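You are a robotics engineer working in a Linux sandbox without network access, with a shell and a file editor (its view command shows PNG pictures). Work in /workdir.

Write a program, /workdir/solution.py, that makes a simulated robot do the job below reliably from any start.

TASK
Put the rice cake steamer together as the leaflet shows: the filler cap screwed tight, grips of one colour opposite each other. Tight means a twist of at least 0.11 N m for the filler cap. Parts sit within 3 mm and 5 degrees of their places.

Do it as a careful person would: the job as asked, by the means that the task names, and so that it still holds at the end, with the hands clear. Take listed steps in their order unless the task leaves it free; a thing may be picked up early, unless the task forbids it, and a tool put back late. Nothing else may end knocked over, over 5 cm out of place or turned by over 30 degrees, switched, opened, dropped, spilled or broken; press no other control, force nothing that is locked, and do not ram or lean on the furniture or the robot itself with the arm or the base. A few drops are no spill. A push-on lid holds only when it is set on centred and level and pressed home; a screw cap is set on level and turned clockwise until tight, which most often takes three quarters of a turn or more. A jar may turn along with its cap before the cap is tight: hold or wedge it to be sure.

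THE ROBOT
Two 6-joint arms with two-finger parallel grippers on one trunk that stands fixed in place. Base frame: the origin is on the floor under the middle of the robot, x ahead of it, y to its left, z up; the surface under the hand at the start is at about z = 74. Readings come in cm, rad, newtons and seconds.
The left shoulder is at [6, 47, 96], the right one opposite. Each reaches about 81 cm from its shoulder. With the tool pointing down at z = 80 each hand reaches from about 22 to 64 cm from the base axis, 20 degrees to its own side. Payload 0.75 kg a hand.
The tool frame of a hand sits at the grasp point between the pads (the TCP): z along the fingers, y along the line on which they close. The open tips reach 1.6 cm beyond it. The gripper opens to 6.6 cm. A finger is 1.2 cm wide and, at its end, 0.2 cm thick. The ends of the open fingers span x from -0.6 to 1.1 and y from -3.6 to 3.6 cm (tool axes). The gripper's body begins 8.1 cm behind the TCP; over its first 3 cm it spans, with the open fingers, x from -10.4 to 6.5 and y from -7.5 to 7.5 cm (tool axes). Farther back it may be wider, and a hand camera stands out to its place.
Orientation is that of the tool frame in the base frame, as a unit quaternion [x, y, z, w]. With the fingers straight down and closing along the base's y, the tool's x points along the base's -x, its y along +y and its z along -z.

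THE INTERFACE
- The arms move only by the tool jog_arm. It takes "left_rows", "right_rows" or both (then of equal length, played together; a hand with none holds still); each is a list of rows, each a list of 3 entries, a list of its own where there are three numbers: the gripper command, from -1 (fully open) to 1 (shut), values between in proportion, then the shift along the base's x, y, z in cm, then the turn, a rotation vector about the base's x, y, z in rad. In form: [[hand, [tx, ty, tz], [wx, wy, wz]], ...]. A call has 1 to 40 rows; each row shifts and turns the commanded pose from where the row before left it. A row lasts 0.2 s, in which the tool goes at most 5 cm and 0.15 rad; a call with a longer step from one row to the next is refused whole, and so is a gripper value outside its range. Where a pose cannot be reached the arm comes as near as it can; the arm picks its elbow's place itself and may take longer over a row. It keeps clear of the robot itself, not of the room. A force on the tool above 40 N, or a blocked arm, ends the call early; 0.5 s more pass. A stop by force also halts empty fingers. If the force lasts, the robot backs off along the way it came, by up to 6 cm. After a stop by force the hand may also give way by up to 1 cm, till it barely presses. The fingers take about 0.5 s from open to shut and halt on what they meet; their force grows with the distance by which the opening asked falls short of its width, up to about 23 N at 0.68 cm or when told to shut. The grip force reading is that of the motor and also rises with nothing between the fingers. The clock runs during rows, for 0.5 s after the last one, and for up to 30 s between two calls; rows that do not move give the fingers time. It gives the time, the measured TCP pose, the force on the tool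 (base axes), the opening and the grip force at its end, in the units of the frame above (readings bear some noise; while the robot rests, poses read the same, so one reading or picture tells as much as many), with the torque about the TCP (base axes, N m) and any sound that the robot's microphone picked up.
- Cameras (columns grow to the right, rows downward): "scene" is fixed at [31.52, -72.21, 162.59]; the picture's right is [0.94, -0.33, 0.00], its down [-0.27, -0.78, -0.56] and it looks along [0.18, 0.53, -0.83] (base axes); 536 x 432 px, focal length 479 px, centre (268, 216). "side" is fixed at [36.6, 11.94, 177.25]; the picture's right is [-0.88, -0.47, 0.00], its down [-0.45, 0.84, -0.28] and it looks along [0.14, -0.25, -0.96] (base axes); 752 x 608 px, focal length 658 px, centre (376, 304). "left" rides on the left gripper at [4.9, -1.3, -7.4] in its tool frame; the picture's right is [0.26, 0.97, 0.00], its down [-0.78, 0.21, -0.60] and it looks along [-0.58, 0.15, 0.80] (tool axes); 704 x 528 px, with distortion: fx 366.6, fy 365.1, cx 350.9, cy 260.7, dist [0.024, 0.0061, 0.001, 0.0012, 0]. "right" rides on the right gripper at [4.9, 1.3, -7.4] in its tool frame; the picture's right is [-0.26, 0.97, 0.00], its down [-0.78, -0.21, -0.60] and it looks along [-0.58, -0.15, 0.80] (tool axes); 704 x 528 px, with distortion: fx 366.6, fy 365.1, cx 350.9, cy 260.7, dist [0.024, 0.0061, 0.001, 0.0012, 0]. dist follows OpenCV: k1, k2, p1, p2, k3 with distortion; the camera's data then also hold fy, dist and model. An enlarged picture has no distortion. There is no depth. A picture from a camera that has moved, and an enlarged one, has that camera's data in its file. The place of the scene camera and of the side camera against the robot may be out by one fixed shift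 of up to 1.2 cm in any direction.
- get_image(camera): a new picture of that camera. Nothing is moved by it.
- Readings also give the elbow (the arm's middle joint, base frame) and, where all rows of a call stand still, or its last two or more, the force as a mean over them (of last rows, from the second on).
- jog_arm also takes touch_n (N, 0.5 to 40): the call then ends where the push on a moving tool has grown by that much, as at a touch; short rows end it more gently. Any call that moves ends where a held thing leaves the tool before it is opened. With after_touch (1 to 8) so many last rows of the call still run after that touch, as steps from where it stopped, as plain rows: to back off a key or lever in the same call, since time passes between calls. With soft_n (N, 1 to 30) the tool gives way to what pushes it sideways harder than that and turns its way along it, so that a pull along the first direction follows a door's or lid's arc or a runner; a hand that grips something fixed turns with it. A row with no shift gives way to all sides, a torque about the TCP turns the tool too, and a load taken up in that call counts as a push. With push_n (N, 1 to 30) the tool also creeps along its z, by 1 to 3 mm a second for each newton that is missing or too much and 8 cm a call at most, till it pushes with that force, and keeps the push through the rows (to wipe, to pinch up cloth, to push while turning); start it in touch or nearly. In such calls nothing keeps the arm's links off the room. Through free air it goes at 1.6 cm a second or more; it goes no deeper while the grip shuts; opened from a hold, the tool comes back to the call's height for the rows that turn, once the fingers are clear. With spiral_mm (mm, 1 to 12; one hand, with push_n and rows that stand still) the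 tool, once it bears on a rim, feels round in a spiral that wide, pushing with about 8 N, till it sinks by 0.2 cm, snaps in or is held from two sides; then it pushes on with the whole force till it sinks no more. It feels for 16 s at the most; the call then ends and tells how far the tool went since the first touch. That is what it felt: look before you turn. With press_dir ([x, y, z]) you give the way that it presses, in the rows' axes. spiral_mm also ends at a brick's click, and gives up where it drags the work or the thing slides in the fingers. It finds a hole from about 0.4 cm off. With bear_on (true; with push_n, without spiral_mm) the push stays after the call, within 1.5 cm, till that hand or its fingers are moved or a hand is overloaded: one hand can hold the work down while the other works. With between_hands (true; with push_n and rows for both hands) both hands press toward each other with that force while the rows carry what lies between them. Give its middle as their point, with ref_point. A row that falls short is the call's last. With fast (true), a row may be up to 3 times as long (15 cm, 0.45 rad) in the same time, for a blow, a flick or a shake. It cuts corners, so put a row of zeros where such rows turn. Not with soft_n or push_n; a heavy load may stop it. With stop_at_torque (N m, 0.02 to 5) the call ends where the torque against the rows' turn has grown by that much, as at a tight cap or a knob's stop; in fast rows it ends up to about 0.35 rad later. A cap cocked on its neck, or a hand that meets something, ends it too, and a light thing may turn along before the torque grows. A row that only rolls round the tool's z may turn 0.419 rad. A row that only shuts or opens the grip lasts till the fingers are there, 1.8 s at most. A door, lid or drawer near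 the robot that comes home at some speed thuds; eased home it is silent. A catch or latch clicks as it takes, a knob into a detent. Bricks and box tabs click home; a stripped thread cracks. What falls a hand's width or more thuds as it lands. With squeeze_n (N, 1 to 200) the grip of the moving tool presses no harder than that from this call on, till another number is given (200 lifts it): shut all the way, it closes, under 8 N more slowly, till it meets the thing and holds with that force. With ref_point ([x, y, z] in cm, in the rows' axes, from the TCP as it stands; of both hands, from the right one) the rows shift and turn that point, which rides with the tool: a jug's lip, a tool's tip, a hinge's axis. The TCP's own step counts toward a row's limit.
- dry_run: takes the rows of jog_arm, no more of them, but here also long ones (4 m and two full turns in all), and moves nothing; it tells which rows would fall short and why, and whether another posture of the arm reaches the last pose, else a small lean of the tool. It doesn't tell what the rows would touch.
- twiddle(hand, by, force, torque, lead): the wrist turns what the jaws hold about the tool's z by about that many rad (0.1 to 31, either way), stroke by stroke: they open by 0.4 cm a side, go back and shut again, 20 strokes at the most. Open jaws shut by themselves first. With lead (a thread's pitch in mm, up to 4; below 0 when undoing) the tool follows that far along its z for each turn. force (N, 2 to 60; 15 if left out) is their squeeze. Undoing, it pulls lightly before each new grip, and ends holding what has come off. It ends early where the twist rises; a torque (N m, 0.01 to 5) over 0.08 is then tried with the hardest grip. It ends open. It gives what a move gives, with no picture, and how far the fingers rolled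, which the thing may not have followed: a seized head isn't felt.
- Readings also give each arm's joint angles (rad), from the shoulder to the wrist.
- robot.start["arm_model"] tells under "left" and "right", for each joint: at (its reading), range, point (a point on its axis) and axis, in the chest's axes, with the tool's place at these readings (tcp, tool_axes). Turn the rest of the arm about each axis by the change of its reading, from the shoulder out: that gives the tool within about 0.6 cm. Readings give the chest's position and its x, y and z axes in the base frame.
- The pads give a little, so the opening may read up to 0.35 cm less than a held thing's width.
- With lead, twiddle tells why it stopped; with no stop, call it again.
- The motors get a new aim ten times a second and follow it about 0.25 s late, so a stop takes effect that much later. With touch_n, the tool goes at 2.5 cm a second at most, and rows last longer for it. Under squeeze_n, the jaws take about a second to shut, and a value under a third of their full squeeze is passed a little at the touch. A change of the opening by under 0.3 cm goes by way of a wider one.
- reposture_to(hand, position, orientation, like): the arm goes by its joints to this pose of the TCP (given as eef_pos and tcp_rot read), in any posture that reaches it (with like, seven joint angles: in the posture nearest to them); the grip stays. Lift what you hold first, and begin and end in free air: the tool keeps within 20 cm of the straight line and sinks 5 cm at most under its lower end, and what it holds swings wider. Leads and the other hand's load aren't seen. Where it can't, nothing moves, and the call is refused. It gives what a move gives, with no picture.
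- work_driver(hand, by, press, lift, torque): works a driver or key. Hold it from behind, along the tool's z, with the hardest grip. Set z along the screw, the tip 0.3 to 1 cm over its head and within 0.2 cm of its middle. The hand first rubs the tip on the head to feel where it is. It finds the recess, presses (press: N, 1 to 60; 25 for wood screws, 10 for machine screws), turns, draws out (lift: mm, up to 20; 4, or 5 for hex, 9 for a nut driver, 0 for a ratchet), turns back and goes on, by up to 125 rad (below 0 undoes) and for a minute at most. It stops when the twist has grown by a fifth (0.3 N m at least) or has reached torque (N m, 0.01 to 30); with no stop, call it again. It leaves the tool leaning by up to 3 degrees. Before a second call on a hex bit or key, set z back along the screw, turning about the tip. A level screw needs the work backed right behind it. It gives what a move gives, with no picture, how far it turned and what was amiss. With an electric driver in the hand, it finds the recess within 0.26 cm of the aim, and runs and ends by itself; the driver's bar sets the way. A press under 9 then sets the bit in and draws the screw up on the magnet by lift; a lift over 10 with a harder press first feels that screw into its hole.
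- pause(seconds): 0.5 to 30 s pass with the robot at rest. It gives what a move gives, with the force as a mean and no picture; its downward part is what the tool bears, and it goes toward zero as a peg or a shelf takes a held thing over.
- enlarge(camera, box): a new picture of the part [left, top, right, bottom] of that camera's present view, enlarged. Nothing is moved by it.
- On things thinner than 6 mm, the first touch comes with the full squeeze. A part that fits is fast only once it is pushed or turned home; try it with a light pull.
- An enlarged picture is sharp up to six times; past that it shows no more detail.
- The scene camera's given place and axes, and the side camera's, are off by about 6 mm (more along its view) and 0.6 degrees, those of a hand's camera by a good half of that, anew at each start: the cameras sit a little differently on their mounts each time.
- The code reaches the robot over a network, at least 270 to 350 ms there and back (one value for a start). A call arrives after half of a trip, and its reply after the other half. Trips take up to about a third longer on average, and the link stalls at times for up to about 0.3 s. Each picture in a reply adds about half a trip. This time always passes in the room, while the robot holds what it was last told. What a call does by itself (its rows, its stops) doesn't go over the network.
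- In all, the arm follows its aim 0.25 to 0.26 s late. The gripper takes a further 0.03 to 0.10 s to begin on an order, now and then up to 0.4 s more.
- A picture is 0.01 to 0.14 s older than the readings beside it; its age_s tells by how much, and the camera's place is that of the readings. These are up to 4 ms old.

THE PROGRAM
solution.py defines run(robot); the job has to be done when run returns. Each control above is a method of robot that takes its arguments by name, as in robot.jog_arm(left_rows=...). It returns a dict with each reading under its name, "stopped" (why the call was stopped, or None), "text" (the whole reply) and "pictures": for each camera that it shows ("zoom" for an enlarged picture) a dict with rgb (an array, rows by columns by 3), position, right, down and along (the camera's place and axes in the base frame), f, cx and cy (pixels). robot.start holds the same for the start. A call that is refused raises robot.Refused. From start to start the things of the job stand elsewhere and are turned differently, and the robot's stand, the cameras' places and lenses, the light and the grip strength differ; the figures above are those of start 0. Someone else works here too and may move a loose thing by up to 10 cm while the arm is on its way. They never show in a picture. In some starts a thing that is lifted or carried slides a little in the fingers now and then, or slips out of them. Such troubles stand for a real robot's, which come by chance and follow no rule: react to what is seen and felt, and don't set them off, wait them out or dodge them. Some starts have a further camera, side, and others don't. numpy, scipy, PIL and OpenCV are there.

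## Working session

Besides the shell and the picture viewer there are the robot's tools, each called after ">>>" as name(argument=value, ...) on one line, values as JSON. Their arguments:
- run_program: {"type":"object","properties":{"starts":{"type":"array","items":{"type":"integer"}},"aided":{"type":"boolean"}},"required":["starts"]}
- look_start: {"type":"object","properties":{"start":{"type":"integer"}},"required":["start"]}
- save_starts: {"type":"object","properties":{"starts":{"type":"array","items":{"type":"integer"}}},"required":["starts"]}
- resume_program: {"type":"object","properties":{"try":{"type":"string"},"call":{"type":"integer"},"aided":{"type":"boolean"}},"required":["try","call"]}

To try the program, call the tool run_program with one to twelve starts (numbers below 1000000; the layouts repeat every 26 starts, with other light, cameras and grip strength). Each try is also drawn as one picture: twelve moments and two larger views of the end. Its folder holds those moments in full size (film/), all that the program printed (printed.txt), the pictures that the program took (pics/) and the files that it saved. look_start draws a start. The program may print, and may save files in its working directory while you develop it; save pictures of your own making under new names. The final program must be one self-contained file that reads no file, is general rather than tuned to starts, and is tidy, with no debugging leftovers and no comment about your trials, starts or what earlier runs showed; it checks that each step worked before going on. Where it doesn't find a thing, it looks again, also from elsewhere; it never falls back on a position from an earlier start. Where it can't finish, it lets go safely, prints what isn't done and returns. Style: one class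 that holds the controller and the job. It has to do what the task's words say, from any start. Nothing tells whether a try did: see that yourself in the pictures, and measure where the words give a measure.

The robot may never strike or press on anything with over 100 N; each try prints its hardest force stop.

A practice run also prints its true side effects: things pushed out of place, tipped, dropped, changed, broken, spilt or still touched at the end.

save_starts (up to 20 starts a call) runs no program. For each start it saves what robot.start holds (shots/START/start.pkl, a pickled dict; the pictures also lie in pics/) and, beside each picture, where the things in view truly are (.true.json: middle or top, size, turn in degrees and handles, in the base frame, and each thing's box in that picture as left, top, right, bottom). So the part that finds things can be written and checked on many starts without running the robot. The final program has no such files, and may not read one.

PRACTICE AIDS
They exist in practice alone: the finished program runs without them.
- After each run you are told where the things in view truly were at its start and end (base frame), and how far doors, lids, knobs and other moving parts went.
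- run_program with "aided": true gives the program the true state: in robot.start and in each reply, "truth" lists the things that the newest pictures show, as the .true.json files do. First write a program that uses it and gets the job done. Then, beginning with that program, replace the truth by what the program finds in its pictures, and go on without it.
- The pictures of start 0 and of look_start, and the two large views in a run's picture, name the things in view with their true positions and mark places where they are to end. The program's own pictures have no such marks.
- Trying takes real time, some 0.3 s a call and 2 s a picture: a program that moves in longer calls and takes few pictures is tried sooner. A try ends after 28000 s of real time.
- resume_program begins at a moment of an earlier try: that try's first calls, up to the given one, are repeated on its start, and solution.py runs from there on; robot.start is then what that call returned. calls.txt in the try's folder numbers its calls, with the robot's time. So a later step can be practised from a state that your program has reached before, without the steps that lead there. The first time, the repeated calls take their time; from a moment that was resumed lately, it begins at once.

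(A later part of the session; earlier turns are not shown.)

```bash
cd /workdir && cat src/dev.py && cat res.py && cat rv.py && cat build.sh
```

```text
import pickle, time, sys, traceback
np.set_printoptions(precision=2, suppress=True, linewidth=250)
NAMES={'steamer pot':'pot','splash guard':'guard','steamer lid':'lid','filler cap':'cap','rubber seal':'seal','bamboo tube':'tube','woven grip':'grip'}
def V(x): return '('+' '.join('%.2f'%v for v in np.ravel(x))+')'
def tap(name):
    f=globals()[name]
    def g(view,thing,*a,**k):
        r=f(view,thing,*a,**k); DEV.measured(name,view,thing,r,a,k); return r
    globals()[name]=g
class Counted:
    def __init__(s,robot,n=0): s.r=robot; s.n=n; s.start=robot.start; s.Refused=robot.Refused
    def jog_arm(s,**k): s.n+=1; return s.r.jog_arm(**k)
    def get_image(s,**k): s.n+=1; return s.r.get_image(**k)
SNAP=None
class Dev(Steamer):
    def snapshot(s):
        D={k:v for k,v in vars(s).items() if k in('things','seats','routes','fixtures','table','pot','guard','lid','refusals')}
        D['arms']=[altered(a,view=None) for a in s.arms]; D['state']={k:v for k,v in s.state.items() if k!='pictures'}
        s.snaps[s.robot.n]=pickle.dumps(D); pickle.dump(s.snaps,open('snaps.pkl','wb'))
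    def advance(s):
        if s.seats: s.snapshot(); s.log('-- call',s.robot.n)
        super().advance()
    def __init__(s,robot):
        global DEV; DEV=s; robot=Counted(robot); s.snaps={}; s.trace=[]
        s.out=open('log.txt','w'); s.truth=robot.start.get('truth',[]); s.n=0; s.meta=[]; s.last={}; s.quiet=False; s.t0=time.time()
        if SNAP:
            import base64,zlib
            s.robot=robot; robot.n=SNAP[0]; vars(s).update(pickle.loads(zlib.decompress(base64.b64decode(SNAP[1])))); s.left,s.right=s.arms
        else: super().__init__(robot)
        for n in('measure','measure_held','measure_seated'): tap(n)
    def log(s,*a): print('%.0f'%s.state['time_s'],*a,file=s.out,flush=True)
    def true_of(s,kind,p,truth=None):
        base={'nozzle':'lid','neck':'lid'}.get(kind,kind)
        c=[t for t in (truth or s.truth) if NAMES.get(t['name'])==base]
        if not c: return np.full(3,np.nan),np.nan
        h=UP*SHAPES[base].height/2; t=min(c,key=lambda t:norm(np.array(t['centre'])-h-p)); f=np.array(t['centre'])-h
        if kind=='neck': f=f+LID_PLATE*UP
        if kind=='nozzle':
            N=f+ring(NOZZLE_CIRCLE,LID_PLATE,4,np.radians(t['yaw']+45)); f=N[apart(N,p).argmin()]
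        return f,t['tilt']
    def measured(s,name,view,thing,r,a,k):
        if s.quiet or sys._getframe(2).f_code.co_name=='measure_seated': return
        who=sys._getframe(2).f_code.co_name; who=sys._getframe(3).f_code.co_name if who in('locate','check_hold') else who
        mid=r.p+(r.axes[:,2]-UP)*SHAPES[thing.kind].height/2; f,tilt=s.true_of(thing.kind,mid,view.truth)
        ref=view.p+view.R@a[0].foot if name=='measure_held' else thing.p
        s.log('  #%d'%view.n,name[8:] or 'see',who,thing.kind,V(r.p),'chg',V(r.p-ref),'err',V(mid-f),'lean %.1f/%.1f'%(np.degrees(np.arccos(min(r.axes[2,2],1))),tilt),'sh %.2f n %d'%(r.share,r.count),'sc %.2f seen %.2f'%(r.score,r.seen) if hasattr(r,'score') else '')
        s.meta[view.n-1]['calls'].append((name,who,deepcopy(altered(thing,seat=bool(thing.seat))),[altered(x,thing=None,origin=None) if isinstance(x,Record) else x for x in a],k))
    def look(s,arm):
        r=s.robot.get_image(camera=arm.name); picture=r['pictures'][arm.name]; s.truth=r.get('truth',[]); s.n+=1
        arm.view=make_view(arm,picture,s.opening(arm)); arm.q=arm.view.q; arm.view.n=s.n; arm.view.truth=s.truth
        s.meta.append(dict(hand=arm.name,pic=dict(picture,rgb=None),opening=s.opening(arm),truth=s.truth,errors=arm.errors,balance=arm.balance,calls=[],who=sys._getframe(1).f_code.co_name))
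        return arm.view
    def jog(s,arm,steps,**o):
        try: super().jog(arm,steps,**o)
        finally:
            s.trace.append(dict(t=s.state['time_s'],arm=arm.name,who=sys._getframe(1).f_code.co_name,q=arm.q,lag=arm.lag,aim=arm.aim,steps=steps,F=s.state[arm.name+'_contact_force'],T=s.state[arm.name+'_torque'],pose=s.pose(arm),truth=[(t['name'],t['centre'],t['tilt']) for t in s.state.get('truth',[])]))
            T=s.state['text']; h=[l for l in T.split('\n') if 'heard' in l]
            tr={NAMES.get(t['name']):t for t in s.state.get('truth',[])}
            if s.state['stopped'] or h or o: s.log('  jog',arm.name,*o.values(),'STOP',(s.state['stopped'] or '')[:90],*h,'roll %.2f'%arm.q[5],V(s.pose(arm)[0]),'F',s.state[arm.name+'_contact_force'],'tau %.2f'%(-s.reading(arm.name)[1][:,2]@s.state[arm.name+'_torque']),'open',s.opening(arm),*[(k,tr[k]['yaw'],tr[k]['centre']) for k in('cap','lid') if k in tr and o])
    def steer(s,arm,offset,goal,step=.3,within=np.inf):
        t=s.state['time_s']; p,R=s.pose(arm); m0=p+R@offset-goal
        R0=R; r=super().steer(arm,offset,goal,step,within); p,R=s.pose(arm)
        x=''
        if arm.hold: f,tilt=s.true_of(arm.hold.thing.kind,p+R@offset,s.state.get('truth')); x='true %s tilt %.1f'%(V(f),tilt)
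        s.log('  steer',r,'from',V(m0),'to',V(p+R@offset-goal),'%.0fs rot %.1f'%(s.state['time_s']-t,np.degrees(norm(rotvec(R@R0.T)))),'F',s.state[arm.name+'_contact_force'],x); return r
    def wiggle(s,arm,goal):
        m=s.held_foot(arm)-goal; super().wiggle(arm,goal); f,tilt=s.true_of(arm.hold.thing.kind,s.held_foot(arm),s.state.get('truth'))
        s.log('  wiggle from',V(m),'to',V(s.held_foot(arm)-goal),'F',s.state[arm.name+'_contact_force'],'true',V(f),tilt)
    def survey(s):
        s.quiet=True
        try: super().survey()
        finally: s.quiet=False
        T=list({(t['name'],*np.round(t['centre'][:2])):t for m in s.meta for t in m['truth']}.values())
        s.log('SURVEY',s.table.ravel(),'real %.0f'%(time.time()-s.t0))
        for a in s.arms: s.log('  ',a.name,V(1e3*a.errors[:6]),V(a.errors[6:9]),V(a.errors[11:14]),V(a.balance))
        for t in s.things: s.log('  ',t.kind,t.colour or '',V(t.p),'err',V(t.p-s.true_of(t.kind,t.p,T)[0]))
    def choose_routes(s):
        super().choose_routes(); s.log('ROUTES',s.routes,'real %.0f'%(time.time()-s.t0))
    def pick(s,plan):
        s.log('INSTALL' if plan.seat else 'HOP',plan.arm.name,plan.thing.kind,V(plan.thing.p),'>',V(plan.foot),'tilt %.0f'%np.degrees(plan.tilt),'swing %.0f %.0f'%tuple(np.degrees(a-bearing(p-plan.arm.shoulder)) for a,p in((plan.azimuth,plan.thing.p),(plan.final,plan.foot))),'effort %.1f'%plan.effort)
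        super().pick(plan); s.log('  open',s.opening(plan.arm))
    def drag(s,plan):
        s.log('DRAG',plan.arm.name,V(s.pot.p),'>',V(plan.foot),'cost %.1f'%plan.cost); super().drag(plan)
    def enter(s,arm,seat,az):
        r=super().enter(arm,seat,az); s.log('  ENTER',seat.kind,r); return r
    def search(s,thing):
        s.log('SEARCH',thing.kind,V(thing.p)); super().search(thing); s.log('  found',V(thing.p),s.true_of(thing.kind,thing.p))
    def attempt(s,action,*a):
        def act():
            try: action(*a)
            except Exception as e:
                s.log('SETBACK',repr(e),[(t['name'],t['centre'],t['tilt']) for t in s.state.get('truth',[]) if t.get('tilt',0)>8]); raise
        return super().attempt(act)
def run(robot):
    s=Dev(robot)
    try: (EXPERIMENT if 'EXPERIMENT' in globals() else Dev.work)(s)
    except Exception: s.log(traceback.format_exc()); print(traceback.format_exc()[-600:])
    s.log('END real %.0f'%(time.time()-s.t0))
    pickle.dump(dict(ideal={a.name:vars(a.ideal) for a in s.arms},meta=s.meta,trace=s.trace),open('meta.pkl','wb'))
# res.py RUN CALL [experiment.py]: builds a solution.py that goes on from a snapshot
import sys,pickle,base64,zlib,os
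os.system('./build.sh dev')
S=pickle.load(open(f'runs/{sys.argv[1]}/snaps.pkl','rb')); n=int(sys.argv[2])
with open('solution.py','a') as f:
    f.write(f'\nSNAP=({n},{base64.b64encode(zlib.compress(S[n]))!r})\n')
    if len(sys.argv)>3: f.write(open(sys.argv[3]).read())
exec(open('src/a_head.py').read()+open('src/b_vision.py').read())
import pickle,glob,sys,time
np.set_printoptions(precision=2,suppress=True,linewidth=220)
NAMES={'steamer pot':'pot','splash guard':'guard','steamer lid':'lid','filler cap':'cap','rubber seal':'seal','bamboo tube':'tube','woven grip':'grip'}
class Run:
    def __init__(s,d):
        s.d=d; s.D=pickle.load(open(f'runs/{d}/meta.pkl','rb')); s.meta=s.D['meta']
        s.files=sorted((f for f in glob.glob(f'runs/{d}/pics/*.png') if not f.split('/')[-1].startswith('000_') and f.endswith(('left.png','right.png'))),key=lambda f:int(f.split('/')[-1].split('_')[0]))
        assert len(s.files)>=len(s.meta),(len(s.files),len(s.meta))
    def view(s,n):
        m=s.meta[n-1]; ideal=Record(**s.D['ideal'][m['hand']]); arm=altered(ideal,ideal=ideal,name=m['hand'],balance=m['balance']); set_errors(arm,m['errors'])
        rgb=cv2.imread(s.files[n-1])[...,::-1].copy(); v=make_view(arm,dict(m['pic'],rgb=rgb),m['opening']); v.rgb=rgb; v.truth=m['truth']; v.calls=m['calls']; return v
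    def calls(s,name=None,kind=None):
        for n,m in enumerate(s.meta,1):
            for c in m['calls']:
                if (not name or c[0]==name) and (not kind or c[2].kind in kind.split()): yield n,c
def true_of(truth,kind,p):
    base={'nozzle':'lid','neck':'lid'}.get(kind,kind)
    c=[t for t in truth if NAMES.get(t['name'])==base]
    if not c: return np.full(3,np.nan),np.nan
    h=UP*SHAPES[base].height/2; t=min(c,key=lambda t:norm(np.array(t['centre'])-h-p)); f=np.array(t['centre'])-h
    if kind=='neck': f=f+LID_PLATE*UP
    if kind=='nozzle':
        N=f+ring(NOZZLE_CIRCLE,LID_PLATE,4,np.radians(t['yaw']+45)); f=N[apart(N,p).argmin()]
    return f,t['tilt']
def overlay(v,thing,pose,solids=(),scale=1):
    im=np.clip(v.rgb*np.float32(v.arm.balance)*(150/np.percentile(v.rgb,70)),0,255).astype(np.uint8); im=cv2.resize(im,None,fx=scale,fy=scale,interpolation=cv2.INTER_CUBIC)
    point,normal,pixel,hit=edges(v,marks_of(thing),pose.p,pose.axes,2,solids); at=project(v,pose.p+point@pose.axes.T); good=hit&(abs(((at-pixel)*normal).sum(1))<1.2)
    for u,g in zip(at,good): cv2.circle(im,tuple(np.round((u+.5)*scale-.5).astype(int)),1,(0,255,0) if g else (255,0,0),-1)
    return im[...,::-1]
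def redo(v,c):
    name,who,thing,a,k=c
    pose=globals()[name](v,thing,*a,**k); return pose,(a[1] if name!='measure_held' else ())
def sheet(ims,cols=2,out='tmp/m1.png'):
    while len(ims)%cols: ims.append(0*ims[0])
    cv2.imwrite(out,np.vstack([np.hstack(ims[k:k+cols]) for k in range(0,len(ims),cols)]))
if __name__=='__main__':
    ims=[]
    for a in sys.argv[1:]:
        if '_' in a: R=Run(a); continue
        v=R.view(int(a))
        if v.calls:
            c=v.calls[-1]; pose,S=redo(v,c); im=overlay(v,c[2],pose,S).copy(); print(a,c[0],c[1],c[2].kind,pose.p,round(pose.share,2))
        else: im=v.rgb[...,::-1].copy()
        cv2.putText(im,f'{R.d} #{a}',(5,15),0,.5,(0,255,255)); ims.append(im)
    sheet(ims)
#!/bin/bash
# usage: build.sh [dev]
cd /workdir
if [ -z "$1" ]; then
  cat src/a_head.py src/b_vision.py src/c_ctrl.py > solution.py
  printf '\n\ndef run(robot):\n    Steamer(robot).work()\n' >> solution.py
else
  cat src/a_head.py src/b_vision.py src/c_ctrl.py src/dev.py > solution.py
fi
python -m py_compile solution.py && wc solution.py
```

```bash
cd /workdir && ls runs/018_start111 && grep -n "" runs/018_start111/log.txt | sed -n '1,400p' | cut -c1-200 | grep -n -i -E "cap|call|Setback" | tail -70
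```

```text
calls.txt
film
film.png
log.txt
meta.pkl
pics
printed.txt
snaps.pkl
solution.py
116:116:601   #81 see confirm cap (57.81 -23.16 83.89) chg (0.05 -0.14 -0.02) err (0.01 0.24 0.04) lean 0.0/0.0 sh 0.95 n 37 sc 1.00 seen 1.00
118:118:630   jog right 5.0 0.12 STOP  roll 2.54 (58.10 -22.93 85.69) F [-2.8, 1.0, 7.2] tau 0.04 open 3.34 ('cap', -77.0, [58.2, -23.3, 84.6]) ('lid', -10.0, [58.2, -23.3, 84.4])
119:119:645   #82 see confirm cap (58.19 -23.07 83.70) chg (0.08 -0.13 -0.02) err (-0.01 0.23 0.05) lean 0.0/0.0 sh 0.97 n 38 sc 1.00 seen 1.00
122:122:674   jog right 5.0 STOP  roll 0.65 (58.47 -22.63 85.52) F [5.9, 4.1, 9.8] tau 0.23 open 3.36 ('cap', 94.0, [58.9, -22.8, 84.5]) ('lid', -12.0, [58.9, -22.8, 84.4])
123:123:676   jog right 5.0 STOP  roll 0.81 (58.44 -22.62 85.52) F [-12.8, -6.2, 3.3] tau 0.17 open 3.36 ('cap', 85.0, [58.8, -22.9, 84.5]) ('lid', -15.0, [58.8, -22.9, 84.4])
124:124:678   jog right 5.0 STOP  roll 0.96 (58.65 -22.52 85.48) F [-0.2, 0.6, 6.7] tau 0.33 open 3.34 ('cap', 78.0, [59.1, -22.8, 84.5]) ('lid', -22.0, [59.1, -22.8, 84.4])
126:126:686   #84 seated inspect cap (57.21 -23.58 84.83) chg (0.00 0.00 1.33) err (-1.89 -0.78 1.28) lean 0.0/0.0 sh 0.00 n 0 
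128:128:691   #85 seated inspect cap (57.21 -23.58 84.44) chg (0.00 0.00 0.94) err (-1.89 -0.78 0.89) lean 0.0/0.0 sh 0.00 n 0 
130:130:698   #86 seated inspect cap (57.21 -23.58 83.83) chg (0.00 0.00 0.33) err (-1.89 -0.78 0.28) lean 0.0/0.0 sh 0.00 n 0 
131:131:698 SETBACK RuntimeError('the cap does not sit in its place') []
132:132:702 -- call 322
133:133:702 SEARCH cap (57.21 -23.58 83.50)
135:135:707   #88 seated inspect cap (57.21 -23.58 84.83) chg (0.00 0.00 1.33) err (-1.89 -0.78 1.28) lean 0.0/0.0 sh 0.00 n 0 
137:137:711   #89 seated inspect cap (57.21 -23.58 84.44) chg (0.00 0.00 0.94) err (-1.89 -0.78 0.89) lean 0.0/0.0 sh 0.00 n 0 
139:139:718   #90 seated inspect cap (57.21 -23.58 83.73) chg (0.00 0.00 0.23) err (-1.89 -0.78 0.19) lean 0.0/0.0 sh 0.00 n 0 
141:141:729 -- call 336
142:142:729 INSTALL right cap (59.41 -22.43 82.83) > (57.21 -23.58 83.50) tilt 0 swing -12 -36 effort 9.5
143:143:732   #94 see confirm cap (59.21 -22.63 83.17) chg (-0.19 -0.20 0.34) err (0.11 0.17 -0.38) lean 0.0/0.0 sh 0.63 n 19 sc 1.00 seen 0.77
144:144:736   #95 see confirm cap (59.03 -22.65 83.54) chg (-0.18 -0.02 0.37) err (-0.07 0.15 -0.01) lean 0.0/0.0 sh 0.94 n 29 sc 1.00 seen 0.77
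146:146:748   #96 held pick cap (58.74 -22.66 85.75) chg (-0.10 0.01 0.02) err (-0.15 0.14 0.10) lean 0.3/0.0 sh 0.79 n 31 
148:148:755   #97 held sight_guide cap (54.49 -23.21 87.25) chg (0.01 0.00 0.01) err (-0.00 0.19 -0.00) lean 0.6/0.0 sh 0.82 n 32 
151:151:758   #98 held sight_guide cap (55.72 -26.41 88.12) chg (-0.00 0.00 -0.00) err (0.03 0.19 0.07) lean 0.5/0.0 sh 0.82 n 32 
154:154:758 SETBACK RuntimeError('the neck is not where it was') []
155:155:768   #99 held put_down cap (59.84 -48.02 79.16) chg (-0.02 0.02 0.19) err (0.01 0.08 -0.19) lean 1.9/13.0 sh 0.72 n 28 
157:157:770 SETBACK RuntimeError('the right arm was stopped: stopped in row 7 (right hand): the force on the tool passed its limit at 41 N (the readings are from after the stop); the commanded pose is now
158:158:774   #100 held put_down cap (60.12 -47.86 79.14) chg (-0.03 0.01 0.00) err (-0.04 0.04 -0.21) lean 3.3/14.0 sh 0.72 n 28 
160:160:777 SETBACK RuntimeError('the right arm was stopped: stopped in row 6 (right hand): the force on the tool passed its limit at 40 N (the readings are from after the stop); the commanded pose is now
161:161:780 -- call 363
162:162:780 SEARCH cap (60.89 -47.84 79.28)
164:164:790 -- call 369
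167:167:801 -- call 375
168:168:801 INSTALL right cap (63.44 -47.74 74.00) > (58.71 -22.78 83.50) tilt 0 swing 0 -36 effort 7.2
169:169:806   #107 see confirm cap (62.27 -48.13 74.00) chg (-1.17 -0.39 0.00) err (1.57 -0.73 -4.75) lean 0.0/19.0 sh 0.23 n 9 sc 0.46 seen 1.00
170:170:806 SETBACK RuntimeError('the cap is not where it was') [('steamer lid', [60.7, -47.3, 79.6], 19), ('filler cap', [60.7, -47.4, 79.7], 19)]
171:171:809 -- call 379
172:172:809 SEARCH cap (63.44 -47.74 74.00)
174:174:819 -- call 385
175:175:819 INSTALL right cap (62.84 -47.29 74.00) > (58.71 -22.78 83.50) tilt 0 swing 0 -36 effort 7.2
176:176:823   #111 see confirm cap (61.41 -47.16 74.00) chg (-1.43 0.12 0.00) err (0.71 0.24 -4.75) lean 0.0/19.0 sh 0.18 n 7 sc 0.46 seen 1.00
177:177:823 SETBACK RuntimeError('the cap is not where it was') [('steamer lid', [60.7, -47.3, 79.6], 19), ('filler cap', [60.7, -47.4, 79.7], 19)]
178:178:827 -- call 389
179:179:827 SEARCH cap (62.84 -47.29 74.00)
181:181:836 -- call 395
182:182:836 INSTALL right cap (63.29 -47.89 74.00) > (58.71 -22.78 83.50) tilt 0 swing 0 -36 effort 7.1
183:183:840   #115 see confirm cap (61.04 -46.89 74.00) chg (-2.25 1.00 0.00) err (0.34 0.51 -4.75) lean 0.0/19.0 sh 0.00 n 0 sc 0.45 seen 1.00
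184:184:840 SETBACK RuntimeError('the cap is not where it was') [('steamer lid', [60.7, -47.3, 79.6], 19), ('filler cap', [60.7, -47.4, 79.7], 19)]
185:185:844 -- call 399
186:186:844 SEARCH cap (63.29 -47.89 74.00)
188:188:854 -- call 405
189:189:854 INSTALL right cap (62.69 -47.44 74.00) > (58.71 -22.78 83.50) tilt 0 swing 0 -36 effort 7.2
190:190:858   #119 see confirm cap (62.47 -48.03 74.00) chg (-0.22 -0.59 0.00) err (1.77 -0.63 -4.75) lean 0.0/19.0 sh 0.26 n 10 sc 0.44 seen 1.00
191:191:858 SETBACK RuntimeError('the cap is not where it was') [('steamer lid', [60.7, -47.3, 79.6], 19), ('filler cap', [60.7, -47.4, 79.7], 19)]
192:192:861 -- call 409
193:193:861 SEARCH cap (62.69 -47.44 74.00)
195:195:871 -- call 415
196:196:871 INSTALL right cap (63.14 -47.69 74.00) > (58.71 -22.78 83.50) tilt 0 swing 0 -36 effort 7.1
197:197:875   #123 see confirm cap (61.14 -46.94 74.00) chg (-2.00 0.75 0.00) err (0.44 0.46 -4.75) lean 0.0/19.0 sh 0.00 n 0 sc 0.44 seen 1.00
198:198:875 SETBACK RuntimeError('the cap is not where it was') [('steamer lid', [60.7, -47.3, 79.6], 19), ('filler cap', [60.7, -47.4, 79.7], 19)]
199:199:879 -- call 419
200:200:879 SEARCH cap (63.14 -47.69 74.00)
202:202:888 -- call 425
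203:203:888 INSTALL right cap (62.89 -47.94 74.00) > (58.71 -22.78 83.50) tilt 0 swing 0 -36 effort 7.1
204:204:892   #127 see confirm cap (61.37 -46.83 74.00) chg (-1.52 1.11 0.00) err (0.67 0.57 -4.75) lean 0.0/19.0 sh 0.13 n 5 sc 0.40 seen 1.00
205:205:892 SETBACK RuntimeError('the cap is not where it was') [('steamer lid', [60.7, -47.3, 79.6], 19), ('filler cap', [60.7, -47.4, 79.7], 19)]
206:206:896 -- call 429
207:207:896 SEARCH cap (62.89 -47.94 74.00)
209:209:906 -- call 435
210:210:906 INSTALL right cap (63.34 -47.14 74.00) > (58.71 -22.78 83.50) tilt 0 swing 0 -36 effort 7.2
211:211:910   #131 see confirm cap (62.23 -48.24 74.00) chg (-1.11 -1.10 0.00) err (1.53 -0.84 -4.75) lean 0.0/19.0 sh 0.23 n 9 sc 0.46 seen 1.00
212:212:910 SETBACK RuntimeError('the cap is not where it was') [('steamer lid', [60.7, -47.3, 79.6], 19), ('filler cap', [60.7, -47.4, 79.7], 19)]
```

```bash
cd /workdir && sed -n '95,162p' runs/018_start111/log.txt | cut -c1-220
```

```text
475   open 3.39
478   #73 held put_down cap (47.12 -8.21 76.24) chg (0.03 0.01 -0.03) err (-0.18 -0.01 -0.01) lean 0.2/0.0 sh 0.87 n 34 
494   steer True from (0.12 0.11 0.90) to (0.07 0.05 0.07) 13s rot 1.2 F [0.7, 0.3, 7.2] true (47.60 -7.90 74.05) tilt 1.0
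498   #74 see put_down cap (47.39 -7.89 74.00) chg (0.18 -0.00 0.00) err (-0.21 0.01 0.05) lean 0.0/0.0 sh 1.00 n 39 sc 1.00 seen 1.00
498 -- call 238
498 INSTALL right cap (47.39 -7.89 74.00) > (57.21 -23.58 83.50) tilt 0 swing 0 -36 effort 4.5
501   #75 see confirm cap (47.38 -7.84 74.00) chg (-0.01 0.05 0.00) err (-0.22 0.06 0.05) lean 0.0/0.0 sh 0.97 n 38 sc 1.00 seen 1.00
504   #76 see confirm cap (47.39 -7.84 74.00) chg (0.01 -0.00 0.00) err (-0.21 0.06 0.05) lean 0.0/0.0 sh 1.00 n 39 sc 1.00 seen 1.00
510   steer True from (0.01 -0.17 0.77) to (-0.04 -0.04 -0.05) 4s rot 0.5 F [-3.3, -2.5, 1.9] 
514   #77 held pick cap (47.66 -7.73 76.81) chg (-0.05 -0.02 -0.02) err (-0.15 0.06 0.06) lean 0.5/0.0 sh 0.77 n 30 
514   open 3.38
523   #78 held sight_guide cap (54.39 -23.22 86.81) chg (-0.00 0.01 0.01) err (-0.02 0.18 0.06) lean 0.4/1.0 sh 0.82 n 32 
523   #78 see sight_guide neck (57.25 -23.47 82.83) chg (0.05 0.10 0.00) err (-0.05 0.23 0.00) lean 0.0/0.0 sh 1.00 n 29 sc 0.87 seen 1.00
527   #79 held enter cap (57.62 -23.38 86.23) chg (0.01 -0.01 0.00) err (0.02 0.22 -0.02) lean 0.0/0.0 sh 0.82 n 32 
535   steer True from (0.37 0.09 1.31) to (0.02 -0.05 0.05) 8s rot 0.4 F [1.8, 0.4, 1.9] true (57.50 -23.60 84.95) tilt 0.0
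544   wiggle from (0.02 -0.05 0.87) to (-0.03 -0.16 0.11) F [3.9, 2.0, 11.6] true (57.40 -23.70 84.25) 0
544   ENTER cap True
554   jog right 5.0 0.12 STOP  roll 2.55 (57.31 -23.49 86.06) F [-9.6, -5.2, 5.6] tau 0.06 open 3.36 ('cap', 155.0, [57.5, -23.6, 85.0]) ('lid', -8.0, [57.5, -23.6, 84.4])
569   #80 see confirm cap (57.46 -23.44 84.07) chg (0.15 0.05 0.02) err (-0.04 0.16 0.02) lean 0.0/0.0 sh 0.97 n 38 sc 1.00 seen 1.00
575   steer True from (-0.04 -0.06 0.82) to (0.06 0.06 -0.23) 4s rot 0.3 F [-2.1, -1.6, 1.9] 
586   jog right 5.0 0.12 STOP  roll 2.54 (57.77 -23.02 85.67) F [-5.3, -1.5, 5.6] tau 0.02 open 3.3 ('cap', -139.0, [57.8, -23.4, 84.8]) ('lid', -9.0, [57.8, -23.4, 84.4])
601   #81 see confirm cap (57.81 -23.16 83.89) chg (0.05 -0.14 -0.02) err (0.01 0.24 0.04) lean 0.0/0.0 sh 0.95 n 37 sc 1.00 seen 1.00
615   steer True from (-0.06 -0.01 0.92) to (0.08 -0.06 0.03) 12s rot 0.3 F [0.0, -0.2, 2.1] 
630   jog right 5.0 0.12 STOP  roll 2.54 (58.10 -22.93 85.69) F [-2.8, 1.0, 7.2] tau 0.04 open 3.34 ('cap', -77.0, [58.2, -23.3, 84.6]) ('lid', -10.0, [58.2, -23.3, 84.4])
645   #82 see confirm cap (58.19 -23.07 83.70) chg (0.08 -0.13 -0.02) err (-0.01 0.23 0.05) lean 0.0/0.0 sh 0.97 n 38 sc 1.00 seen 1.00
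663   steer True from (-0.04 -0.02 1.16) to (0.04 -0.00 -0.12) 16s rot 0.5 F [-2.4, -0.9, 0.7] 
672   jog right 5.0 0.12 STOP stopped in row 25 (right hand): the torque grew by the amount asked; the commanded pose is roll 0.52 (58.33 -22.74 85.54) F [-4.8, -2.1, 1.3] tau -0.17 open 3.36 ('cap', 101.0, [58.8, -22.9,
674   jog right 5.0 STOP  roll 0.65 (58.47 -22.63 85.52) F [5.9, 4.1, 9.8] tau 0.23 open 3.36 ('cap', 94.0, [58.9, -22.8, 84.5]) ('lid', -12.0, [58.9, -22.8, 84.4])
676   jog right 5.0 STOP  roll 0.81 (58.44 -22.62 85.52) F [-12.8, -6.2, 3.3] tau 0.17 open 3.36 ('cap', 85.0, [58.8, -22.9, 84.5]) ('lid', -15.0, [58.8, -22.9, 84.4])
678   jog right 5.0 STOP  roll 0.96 (58.65 -22.52 85.48) F [-0.2, 0.6, 6.7] tau 0.33 open 3.34 ('cap', 78.0, [59.1, -22.8, 84.5]) ('lid', -22.0, [59.1, -22.8, 84.4])
686   #84 see inspect lid (59.02 -22.70 81.50) chg (1.82 0.88 0.00) err (-0.08 0.10 0.00) lean 0.0/0.0 sh 0.78 n 105 sc 0.21 seen 0.74
686   #84 seated inspect cap (57.21 -23.58 84.83) chg (0.00 0.00 1.33) err (-1.89 -0.78 1.28) lean 0.0/0.0 sh 0.00 n 0 
691   #85 see inspect lid (59.05 -22.68 81.50) chg (1.85 0.90 0.00) err (-0.05 0.12 0.00) lean 0.0/0.0 sh 0.79 n 119 sc 0.20 seen 0.77
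691   #85 seated inspect cap (57.21 -23.58 84.44) chg (0.00 0.00 0.94) err (-1.89 -0.78 0.89) lean 0.0/0.0 sh 0.00 n 0 
698   #86 see inspect lid (58.97 -22.67 81.50) chg (1.77 0.91 0.00) err (-0.13 0.13 0.00) lean 0.0/0.0 sh 0.82 n 115 sc 0.31 seen 0.74
698   #86 seated inspect cap (57.21 -23.58 83.83) chg (0.00 0.00 0.33) err (-1.89 -0.78 0.28) lean 0.0/0.0 sh 0.00 n 0 
698 SETBACK RuntimeError('the cap does not sit in its place') []
702 -- call 322
702 SEARCH cap (57.21 -23.58 83.50)
707   #88 see inspect lid (59.03 -22.71 81.50) chg (1.83 0.87 0.00) err (-0.07 0.09 0.00) lean 0.0/0.0 sh 0.83 n 110 sc 0.19 seen 0.71
707   #88 seated inspect cap (57.21 -23.58 84.83) chg (0.00 0.00 1.33) err (-1.89 -0.78 1.28) lean 0.0/0.0 sh 0.00 n 0 
711   #89 see inspect lid (59.05 -22.67 81.50) chg (1.84 0.91 0.00) err (-0.05 0.13 0.00) lean 0.0/0.0 sh 0.79 n 114 sc 0.20 seen 0.74
711   #89 seated inspect cap (57.21 -23.58 84.44) chg (0.00 0.00 0.94) err (-1.89 -0.78 0.89) lean 0.0/0.0 sh 0.00 n 0 
718   #90 see inspect lid (58.96 -22.64 81.50) chg (1.76 0.94 0.00) err (-0.14 0.16 0.00) lean 0.0/0.0 sh 0.82 n 112 sc 0.31 seen 0.77
718   #90 seated inspect cap (57.21 -23.58 83.73) chg (0.00 0.00 0.23) err (-1.89 -0.78 0.19) lean 0.0/0.0 sh 0.00 n 0 
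729   found (59.41 -22.43 82.83) (array([ 59.1 , -22.8 ,  83.55]), 0)
729 -- call 336
729 INSTALL right cap (59.41 -22.43 82.83) > (57.21 -23.58 83.50) tilt 0 swing -12 -36 effort 9.5
732   #94 see confirm cap (59.21 -22.63 83.17) chg (-0.19 -0.20 0.34) err (0.11 0.17 -0.38) lean 0.0/0.0 sh 0.63 n 19 sc 1.00 seen 0.77
736   #95 see confirm cap (59.03 -22.65 83.54) chg (-0.18 -0.02 0.37) err (-0.07 0.15 -0.01) lean 0.0/0.0 sh 0.94 n 29 sc 1.00 seen 0.77
745   steer True from (0.21 0.20 1.17) to (-0.05 -0.03 0.01) 7s rot 0.2 F [13.3, 5.2, 0.2] 
748   #96 held pick cap (58.74 -22.66 85.75) chg (-0.10 0.01 0.02) err (-0.15 0.14 0.10) lean 0.3/0.0 sh 0.79 n 31 
748   open 3.39
755   #97 held sight_guide cap (54.49 -23.21 87.25) chg (0.01 0.00 0.01) err (-0.00 0.19 -0.00) lean 0.6/0.0 sh 0.82 n 32 
755   #97 see sight_guide neck (56.76 -23.28 82.83) chg (-0.45 0.30 0.00) err (2.26 0.12 -3.70) lean 0.0/0.0 sh 0.00 n 0 sc 0.21 seen 1.00
755   #97 see sight_guide neck (55.83 -24.48 82.83) chg (-1.38 -0.90 0.00) err (1.33 -1.08 -3.70) lean 0.0/0.0 sh 0.29 n 7 sc 0.69 seen 0.78
758   #98 held sight_guide cap (55.72 -26.41 88.12) chg (-0.00 0.00 -0.00) err (0.03 0.19 0.07) lean 0.5/0.0 sh 0.82 n 32 
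758   #98 see sight_guide neck (57.66 -24.03 82.83) chg (0.45 -0.45 0.00) err (1.96 2.57 -4.50) lean 0.0/0.0 sh 0.00 n 0 sc 0.25 seen 1.00
758   #98 see sight_guide neck (58.28 -23.25 82.83) chg (1.08 0.33 0.00) err (2.58 3.35 -4.50) lean 0.0/0.0 sh 0.17 n 5 sc 0.49 seen 1.00
758 SETBACK RuntimeError('the neck is not where it was') []
768   #99 held put_down cap (59.84 -48.02 79.16) chg (-0.02 0.02 0.19) err (0.01 0.08 -0.19) lean 1.9/13.0 sh 0.72 n 28 
770   jog right STOP stopped in row 7 (right hand): the force on the tool passed its limit at 41 N (the reading roll -0.07 (60.42 -48.25 81.09) F [6.1, -1.8, 6.6] tau 0.09 open 3.63
770 SETBACK RuntimeError('the right arm was stopped: stopped in row 7 (right hand): the force on the tool passed its limit at 41 N (the readings are from after the stop); the commanded pose is now the measured one') [('s
774   #100 held put_down cap (60.12 -47.86 79.14) chg (-0.03 0.01 0.00) err (-0.04 0.04 -0.21) lean 3.3/14.0 sh 0.72 n 28 
777   jog right STOP stopped in row 6 (right hand): the force on the tool passed its limit at 40 N (the reading roll -0.07 (60.81 -47.91 81.22) F [6.3, -1.3, 7.2] tau 0.18 open 3.62
777 SETBACK RuntimeError('the right arm was stopped: stopped in row 6 (right hand): the force on the tool passed its limit at 40 N (the readings are from after the stop); the commanded pose is now the measured one') [('s
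780 -- call 363
780 SEARCH cap (60.89 -47.84 79.28)
```

```bash
cd /workdir && for s in 101 102 103 104 105 106 107 108 109 110 112; do echo "== $s"; grep -E "jog right 5.0" runs/018_start$s/log.txt | cut -c1-200; done
```

```text
== 101
636   jog right 5.0 0.12 STOP  roll 2.54 (49.02 -67.35 85.77) F [-0.8, 1.8, 5.6] tau 0.04 open 3.3 ('cap', 86.0, [49.1, -67.3, 85.0]) ('lid', -169.0, [49.1, -67.3, 84.4])
667   jog right 5.0 0.12 STOP  roll 2.54 (49.15 -67.37 86.10) F [-0.4, 0.7, 11.6] tau 0.08 open 3.41 ('cap', 160.0, [49.2, -67.3, 84.8]) ('lid', -170.0, [49.2, -67.3, 84.4])
699   jog right 5.0 0.12 STOP  roll 2.54 (49.22 -67.36 85.92) F [-1.9, 0.8, 8.2] tau 0.04 open 3.35 ('cap', -126.0, [49.2, -67.3, 84.6]) ('lid', -170.0, [49.2, -67.3, 84.4])
732   jog right 5.0 0.12 STOP stopped in row 31 (right hand): the torque grew by the amount asked; the commanded pose is roll 1.28 (49.22 -67.36 85.66) F [-0.1, 1.3, 3.7] tau -0.21 open 3.41 ('cap', 2
734   jog right 5.0 STOP  roll 1.41 (49.41 -67.47 85.62) F [-4.7, 2.4, 11.1] tau 0.21 open 3.41 ('cap', 14.0, [49.5, -67.4, 84.5]) ('lid', -172.0, [49.5, -67.4, 84.4])
736   jog right 5.0 STOP  roll 1.56 (49.41 -67.46 85.61) F [0.1, -0.3, 6.8] tau 0.28 open 3.41 ('cap', 8.0, [49.6, -67.4, 84.5]) ('lid', -175.0, [49.6, -67.4, 84.4])
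738   jog right 5.0 STOP  roll 1.71 (49.49 -67.47 85.55) F [-2.4, 0.1, 5.0] tau 0.25 open 3.41 ('cap', 2.0, [49.6, -67.4, 84.5]) ('lid', -180.0, [49.6, -67.4, 84.4])
== 102
497   jog right 5.0 0.12 STOP  roll 2.54 (52.96 -38.06 86.07) F [-5.2, -1.1, 5.6] tau 0.04 open 3.39 ('cap', -131.0, [53.0, -38.0, 85.0]) ('lid', 99.0, [53.0, -38.0, 84.4])
529   jog right 5.0 0.12 STOP  roll 2.54 (53.00 -38.10 85.87) F [-1.5, -0.9, 9.1] tau 0.04 open 3.36 ('cap', -54.0, [53.0, -38.0, 84.8]) ('lid', 99.0, [53.0, -38.0, 84.4])
561   jog right 5.0 0.12 STOP  roll 2.54 (53.03 -38.10 85.53) F [-2.1, -0.3, 15.9] tau 0.04 open 3.39 ('cap', 24.0, [53.0, -38.1, 84.6]) ('lid', 98.0, [53.0, -38.1, 84.4])
589   jog right 5.0 0.12 STOP stopped in row 33 (right hand): the torque grew by the amount asked; the commanded pose is roll 1.61 (53.03 -38.02 85.67) F [-2.0, -1.3, 2.5] tau -0.21 open 3.36 ('cap', 
591   jog right 5.0 STOP  roll 1.72 (53.20 -37.94 85.64) F [-0.6, 0.4, 7.4] tau 0.40 open 3.39 ('cap', 149.0, [53.2, -37.9, 84.5]) ('lid', 96.0, [53.2, -37.9, 84.4])
593   jog right 5.0 STOP  roll 1.89 (53.21 -37.91 85.64) F [-2.1, -0.8, 6.2] tau 0.27 open 3.39 ('cap', 140.0, [53.2, -37.9, 84.5]) ('lid', 87.0, [53.2, -37.9, 84.4])
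595   jog right 5.0 STOP  roll 2.03 (53.30 -37.79 85.61) F [2.3, 1.0, 8.6] tau 0.47 open 3.39 ('cap', 137.0, [53.3, -37.9, 84.5]) ('lid', 83.0, [53.3, -37.9, 84.4])
== 103
630   jog right 5.0 0.12 STOP  roll 2.54 (46.98 -71.30 86.13) F [-2.4, 1.0, 7.9] tau 0.11 open 3.35 ('cap', -37.0, [47.0, -71.1, 85.0]) ('lid', 145.0, [47.0, -71.1, 84.4])
661   jog right 5.0 0.12 STOP  roll 2.55 (46.78 -71.17 85.97) F [-3.5, 1.2, 8.7] tau 0.08 open 3.4 ('cap', 35.0, [46.8, -71.0, 84.8]) ('lid', 145.0, [46.8, -71.0, 84.4])
692   jog right 5.0 0.12 STOP  roll 2.55 (46.88 -71.16 85.87) F [-1.6, -0.2, 10.0] tau 0.04 open 3.35 ('cap', 107.0, [46.8, -70.9, 84.6]) ('lid', 145.0, [46.8, -70.9, 84.4])
725   jog right 5.0 0.12 STOP stopped in row 30 (right hand): the torque grew by the amount asked; the commanded pose is roll 1.15 (46.97 -71.28 85.38) F [-0.4, 0.2, 3.7] tau -0.16 open 3.38 ('cap', -
727   jog right 5.0 STOP  roll 1.27 (47.11 -71.35 85.37) F [-1.5, -0.3, 11.5] tau 0.18 open 3.4 ('cap', -108.0, [47.1, -71.1, 84.5]) ('lid', 143.0, [47.1, -71.1, 84.4])
729   jog right 5.0 STOP  roll 1.42 (47.12 -71.36 85.34) F [1.8, -2.5, 7.3] tau 0.26 open 3.4 ('cap', -115.0, [47.1, -71.1, 84.5]) ('lid', 139.0, [47.1, -71.1, 84.4])
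731   jog right 5.0 STOP  roll 1.57 (47.25 -71.33 85.29) F [-2.6, 1.6, 5.8] tau 0.35 open 3.4 ('cap', -120.0, [47.2, -71.1, 84.5]) ('lid', 134.0, [47.2, -71.1, 84.4])
== 104
618   jog right 5.0 0.12 STOP  roll 2.54 (46.34 -72.06 85.92) F [2.9, -2.4, 7.2] tau 0.04 open 3.34 ('cap', -78.0, [46.3, -71.5, 85.0]) ('lid', -81.0, [46.3, -71.5, 84.4])
652   jog right 5.0 0.12 STOP  roll 2.55 (46.20 -72.08 86.15) F [0.2, 1.4, 5.4] tau 0.04 open 3.36 ('cap', -4.0, [46.3, -71.6, 84.8]) ('lid', -81.0, [46.3, -71.6, 84.4])
685   jog right 5.0 0.12 STOP  roll 2.55 (46.09 -72.15 85.84) F [0.4, -0.6, 9.9] tau 0.05 open 3.38 ('cap', 69.0, [46.2, -71.6, 84.6]) ('lid', -81.0, [46.2, -71.6, 84.4])
716   jog right 5.0 0.12 STOP stopped in row 30 (right hand): the torque grew by the amount asked; the commanded pose is roll 1.18 (46.14 -72.23 85.84) F [0.4, -0.1, 3.0] tau -0.15 open 3.36 ('cap', -
718   jog right 5.0 STOP  roll 1.31 (46.18 -72.24 85.80) F [1.1, -1.1, 13.4] tau 0.19 open 3.36 ('cap', -146.0, [46.2, -71.6, 84.5]) ('lid', -80.0, [46.2, -71.6, 84.4])
720   jog right 5.0 STOP  roll 1.46 (46.22 -72.17 85.83) F [0.4, -0.7, 6.9] tau 0.28 open 3.36 ('cap', -155.0, [46.3, -71.6, 84.5]) ('lid', -81.0, [46.3, -71.6, 84.4])
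722   jog right 5.0 STOP  roll 1.61 (46.26 -72.12 85.81) F [0.7, -0.9, 6.5] tau 0.27 open 3.36 ('cap', -163.0, [46.3, -71.5, 84.5]) ('lid', -90.0, [46.3, -71.5, 84.4])
== 105
570   jog right 5.0 0.12 STOP  roll 2.54 (60.14 -45.40 85.85) F [-4.3, -0.4, 12.7] tau 0.04 open 3.31 ('cap', -71.0, [60.0, -45.3, 85.1]) ('lid', -175.0, [60.0, -45.3, 84.4])
602   jog right 5.0 0.12 STOP  roll 2.55 (60.33 -45.23 86.09) F [8.4, -0.9, 14.2] tau 0.07 open 3.36 ('cap', -2.0, [60.1, -45.2, 84.9]) ('lid', -175.0, [60.1, -45.2, 84.4])
638   jog right 5.0 0.12 STOP  roll 2.54 (60.36 -45.28 85.42) F [1.1, 1.1, 11.3] tau 0.04 open 3.39 ('cap', 68.0, [60.2, -45.2, 84.7]) ('lid', -175.0, [60.2, -45.2, 84.4])
672   jog right 5.0 0.12 STOP  roll 2.54 (60.56 -45.24 85.50) F [1.6, 1.3, 8.9] tau 0.13 open 3.31 ('cap', 139.0, [60.4, -45.2, 84.5]) ('lid', -176.0, [60.4, -45.2, 84.4])
700   jog right 5.0 0.12 STOP stopped in row 3 (right hand): the torque grew by the amount asked; the commanded pose is  roll -2.31 (60.74 -45.32 85.45) F [-1.5, 1.0, 3.1] tau -0.15 open 3.31 ('cap', 
702   jog right 5.0 STOP  roll -2.18 (60.78 -45.32 85.44) F [-2.2, -0.6, 12.3] tau 0.19 open 3.31 ('cap', 119.0, [60.5, -45.1, 84.5]) ('lid', -178.0, [60.5, -45.1, 84.4])
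704   jog right 5.0 STOP  roll -2.02 (60.82 -45.35 85.46) F [1.1, 0.0, 6.4] tau 0.21 open 3.31 ('cap', 110.0, [60.6, -45.1, 84.5]) ('lid', 176.0, [60.6, -45.1, 84.4])
706   jog right 5.0 STOP  roll -1.88 (60.86 -45.33 85.44) F [1.9, 0.5, 6.2] tau 0.38 open 3.33 ('cap', 103.0, [60.6, -45.1, 84.5]) ('lid', 169.0, [60.6, -45.1, 84.4])
== 106
476   jog right 5.0 0.12 STOP  roll 2.54 (55.15 -28.24 86.09) F [-8.9, -4.1, 3.7] tau 0.00 open 3.35 ('cap', -167.0, [55.0, -28.5, 85.0]) ('lid', 58.0, [55.0, -28.5, 84.4])
508   jog right 5.0 0.12 STOP  roll 2.54 (55.33 -28.28 85.82) F [6.8, 3.0, 12.0] tau 0.01 open 3.37 ('cap', -104.0, [55.2, -28.6, 84.8]) ('lid', 58.0, [55.2, -28.6, 84.4])
543   jog right 5.0 0.12 STOP  roll 2.54 (55.38 -28.25 85.83) F [-6.0, -1.2, 3.8] tau 0.00 open 3.39 ('cap', -40.0, [55.3, -28.5, 84.6]) ('lid', 58.0, [55.3, -28.5, 84.4])
576   jog right 5.0 0.12 STOP stopped in row 25 (right hand): the torque grew by the amount asked; the commanded pose is roll 0.54 (55.50 -28.14 85.32) F [-2.4, -1.7, 1.7] tau -0.18 open 3.38 ('cap', 
578   jog right 5.0 STOP  roll 0.67 (55.65 -28.12 85.31) F [2.7, 1.8, 10.0] tau 0.21 open 3.38 ('cap', 132.0, [55.7, -28.4, 84.5]) ('lid', 55.0, [55.7, -28.4, 84.4])
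580   jog right 5.0 STOP  roll 0.81 (55.66 -28.09 85.29) F [-0.6, 0.1, 5.1] tau 0.34 open 3.38 ('cap', 125.0, [55.7, -28.4, 84.5]) ('lid', 54.0, [55.7, -28.4, 84.4])
582   jog right 5.0 STOP  roll 0.98 (55.68 -28.03 85.26) F [0.3, 1.4, 6.5] tau 0.30 open 3.31 ('cap', 123.0, [55.7, -28.4, 84.5]) ('lid', 51.0, [55.7, -28.4, 84.4])
== 107
598   jog right 5.0 0.12 STOP  roll 2.54 (57.14 -38.70 85.74) F [-3.9, -2.2, 9.7] tau 0.05 open 3.37 ('cap', 155.0, [57.1, -38.7, 85.0]) ('lid', -79.0, [57.1, -38.7, 84.4])
630   jog right 5.0 0.12 STOP  roll 2.54 (57.25 -38.66 85.92) F [2.7, -0.5, 12.7] tau 0.08 open 3.4 ('cap', -137.0, [57.2, -38.7, 84.8]) ('lid', -79.0, [57.2, -38.7, 84.4])
662   jog right 5.0 0.12 STOP  roll 2.53 (57.36 -38.65 85.84) F [-0.6, 0.3, 7.9] tau 0.03 open 3.37 ('cap', -69.0, [57.3, -38.8, 84.6]) ('lid', -79.0, [57.3, -38.8, 84.4])
692   jog right 5.0 0.12 STOP stopped in row 27 (right hand): the torque grew by the amount asked; the commanded pose is roll 0.76 (57.22 -38.66 85.81) F [-1.2, -0.5, 3.1] tau -0.19 open 3.37 ('cap', 
694   jog right 5.0 STOP  roll 0.88 (57.25 -38.64 85.79) F [2.1, 0.2, 10.2] tau 0.25 open 3.37 ('cap', 93.0, [57.3, -38.8, 84.5]) ('lid', -79.0, [57.3, -38.8, 84.4])
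696   jog right 5.0 STOP  roll 1.05 (57.32 -38.57 85.76) F [0.9, 0.8, 5.1] tau 0.25 open 3.37 ('cap', 88.0, [57.3, -38.7, 84.5]) ('lid', -82.0, [57.3, -38.7, 84.4])
698   jog right 5.0 STOP  roll 1.20 (57.35 -38.57 85.72) F [-0.6, -0.9, 6.4] tau 0.26 open 3.37 ('cap', 81.0, [57.4, -38.7, 84.5]) ('lid', -88.0, [57.4, -38.7, 84.4])
== 108
640   jog right 5.0 0.12 STOP  roll 2.54 (59.00 -45.27 86.08) F [-4.1, -0.4, 3.2] tau 0.04 open 3.38 ('cap', 59.0, [58.6, -45.2, 85.0]) ('lid', -97.0, [58.6, -45.2, 84.4])
671   jog right 5.0 0.12 STOP  roll 2.55 (58.97 -45.30 85.91) F [-1.0, -1.0, 9.8] tau 0.01 open 3.43 ('cap', 130.0, [58.7, -45.1, 84.8]) ('lid', -97.0, [58.7, -45.1, 84.4])
700   jog right 5.0 0.12 STOP  roll 2.54 (59.08 -45.29 85.98) F [0.0, -0.6, 10.5] tau 0.03 open 3.36 ('cap', -158.0, [58.8, -45.1, 84.6]) ('lid', -97.0, [58.8, -45.1, 84.4])
728   jog right 5.0 0.12 STOP stopped in row 30 (right hand): the torque grew by the amount asked; the commanded pose is roll 1.19 (59.09 -45.22 85.83) F [0.5, -0.5, 3.3] tau -0.26 open 3.41 ('cap', -
731   jog right 5.0 STOP  roll 1.31 (59.14 -45.25 85.82) F [2.4, -0.4, 9.4] tau 0.29 open 3.41 ('cap', -15.0, [58.9, -45.1, 84.5]) ('lid', -100.0, [58.9, -45.1, 84.4])
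733   jog right 5.0 STOP  roll 1.47 (59.20 -45.43 85.71) F [4.1, -0.8, 11.1] tau 0.26 open 3.41 ('cap', -15.0, [58.9, -45.1, 84.5]) ('lid', -100.0, [58.9, -45.1, 84.4])
735   jog right 5.0 STOP  roll 1.63 (59.17 -45.45 85.66) F [5.4, -0.5, 11.1] tau 0.29 open 3.36 ('cap', -16.0, [58.9, -45.0, 84.5]) ('lid', -100.0, [58.9, -45.0, 84.4])
== 109
552   jog right 5.0 0.12 STOP  roll 2.55 (56.62 -44.70 86.14) F [-4.9, 0.0, 7.9] tau 0.01 open 3.36 ('cap', -45.0, [56.6, -44.7, 85.0]) ('lid', 88.0, [56.6, -44.7, 84.4])
584   jog right 5.0 0.12 STOP  roll 2.54 (56.54 -44.78 85.85) F [-2.5, -0.1, 10.4] tau 0.05 open 3.36 ('cap', 17.0, [56.7, -44.6, 84.8]) ('lid', 88.0, [56.7, -44.6, 84.4])
617   jog right 5.0 0.12 STOP  roll 2.54 (57.08 -44.66 85.84) F [-3.0, 1.0, 7.0] tau 0.03 open 3.36 ('cap', 79.0, [57.0, -44.6, 84.6]) ('lid', 87.0, [57.0, -44.6, 84.4])
648   jog right 5.0 0.12 STOP stopped in row 25 (right hand): the torque grew by the amount asked; the commanded pose is roll 0.51 (57.07 -44.74 85.71) F [-0.4, 0.1, 0.6] tau -0.24 open 3.36 ('cap', -
650   jog right 5.0 STOP  roll 0.63 (57.23 -44.72 85.67) F [2.4, 0.0, 12.7] tau 0.21 open 3.36 ('cap', -110.0, [57.3, -44.6, 84.5]) ('lid', 82.0, [57.3, -44.6, 84.4])
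652   jog right 5.0 STOP  roll 0.79 (57.17 -44.67 85.69) F [-1.2, -0.3, 4.9] tau 0.21 open 3.36 ('cap', -119.0, [57.3, -44.6, 84.5]) ('lid', 76.0, [57.3, -44.6, 84.4])
654   jog right 5.0 STOP  roll 0.93 (57.33 -44.71 85.65) F [-0.2, 0.1, 9.1] tau 0.42 open 3.36 ('cap', -127.0, [57.4, -44.6, 84.5]) ('lid', 68.0, [57.4, -44.6, 84.4])
== 110
== 112
719   jog right 5.0 0.12 STOP  roll 2.55 (53.23 -40.97 86.07) F [-2.9, -1.1, 7.1] tau 0.05 open 3.38 ('cap', 160.0, [53.0, -41.1, 85.0]) ('lid', 52.0, [53.0, -41.1, 84.4])
752   jog right 5.0 0.12 STOP  roll 2.54 (53.20 -41.14 86.04) F [-0.7, -0.6, 9.5] tau -0.00 open 3.35 ('cap', -124.0, [52.9, -41.2, 84.8]) ('lid', 52.0, [53.0, -41.2, 84.4])
786   jog right 5.0 0.12 STOP  roll 2.54 (53.30 -41.26 85.76) F [-4.9, 0.9, 8.8] tau 0.06 open 3.38 ('cap', -50.0, [53.0, -41.4, 84.6]) ('lid', 52.0, [53.0, -41.4, 84.4])
817   jog right 5.0 0.12 STOP stopped in row 32 (right hand): the torque grew by the amount asked; the commanded pose is roll 1.47 (53.18 -41.32 85.70) F [-2.8, 0.4, -0.1] tau -0.18 open 3.35 ('cap', 
819   jog right 5.0 STOP  roll 1.58 (53.22 -41.30 85.70) F [-1.4, -0.3, 8.5] tau 0.37 open 3.35 ('cap', 82.0, [53.0, -41.5, 84.5]) ('lid', 51.0, [53.0, -41.5, 84.4])
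821   jog right 5.0 STOP  roll 1.75 (53.36 -41.29 85.68) F [2.1, -0.3, 7.5] tau 0.22 open 3.35 ('cap', 74.0, [53.1, -41.5, 84.5]) ('lid', 43.0, [53.1, -41.5, 84.4])
823   jog right 5.0 STOP  roll 1.90 (53.39 -41.30 85.64) F [-3.4, -0.9, 6.3] tau 0.38 open 3.35 ('cap', 70.0, [53.2, -41.5, 84.5]) ('lid', 39.0, [53.2, -41.5, 84.4])
```

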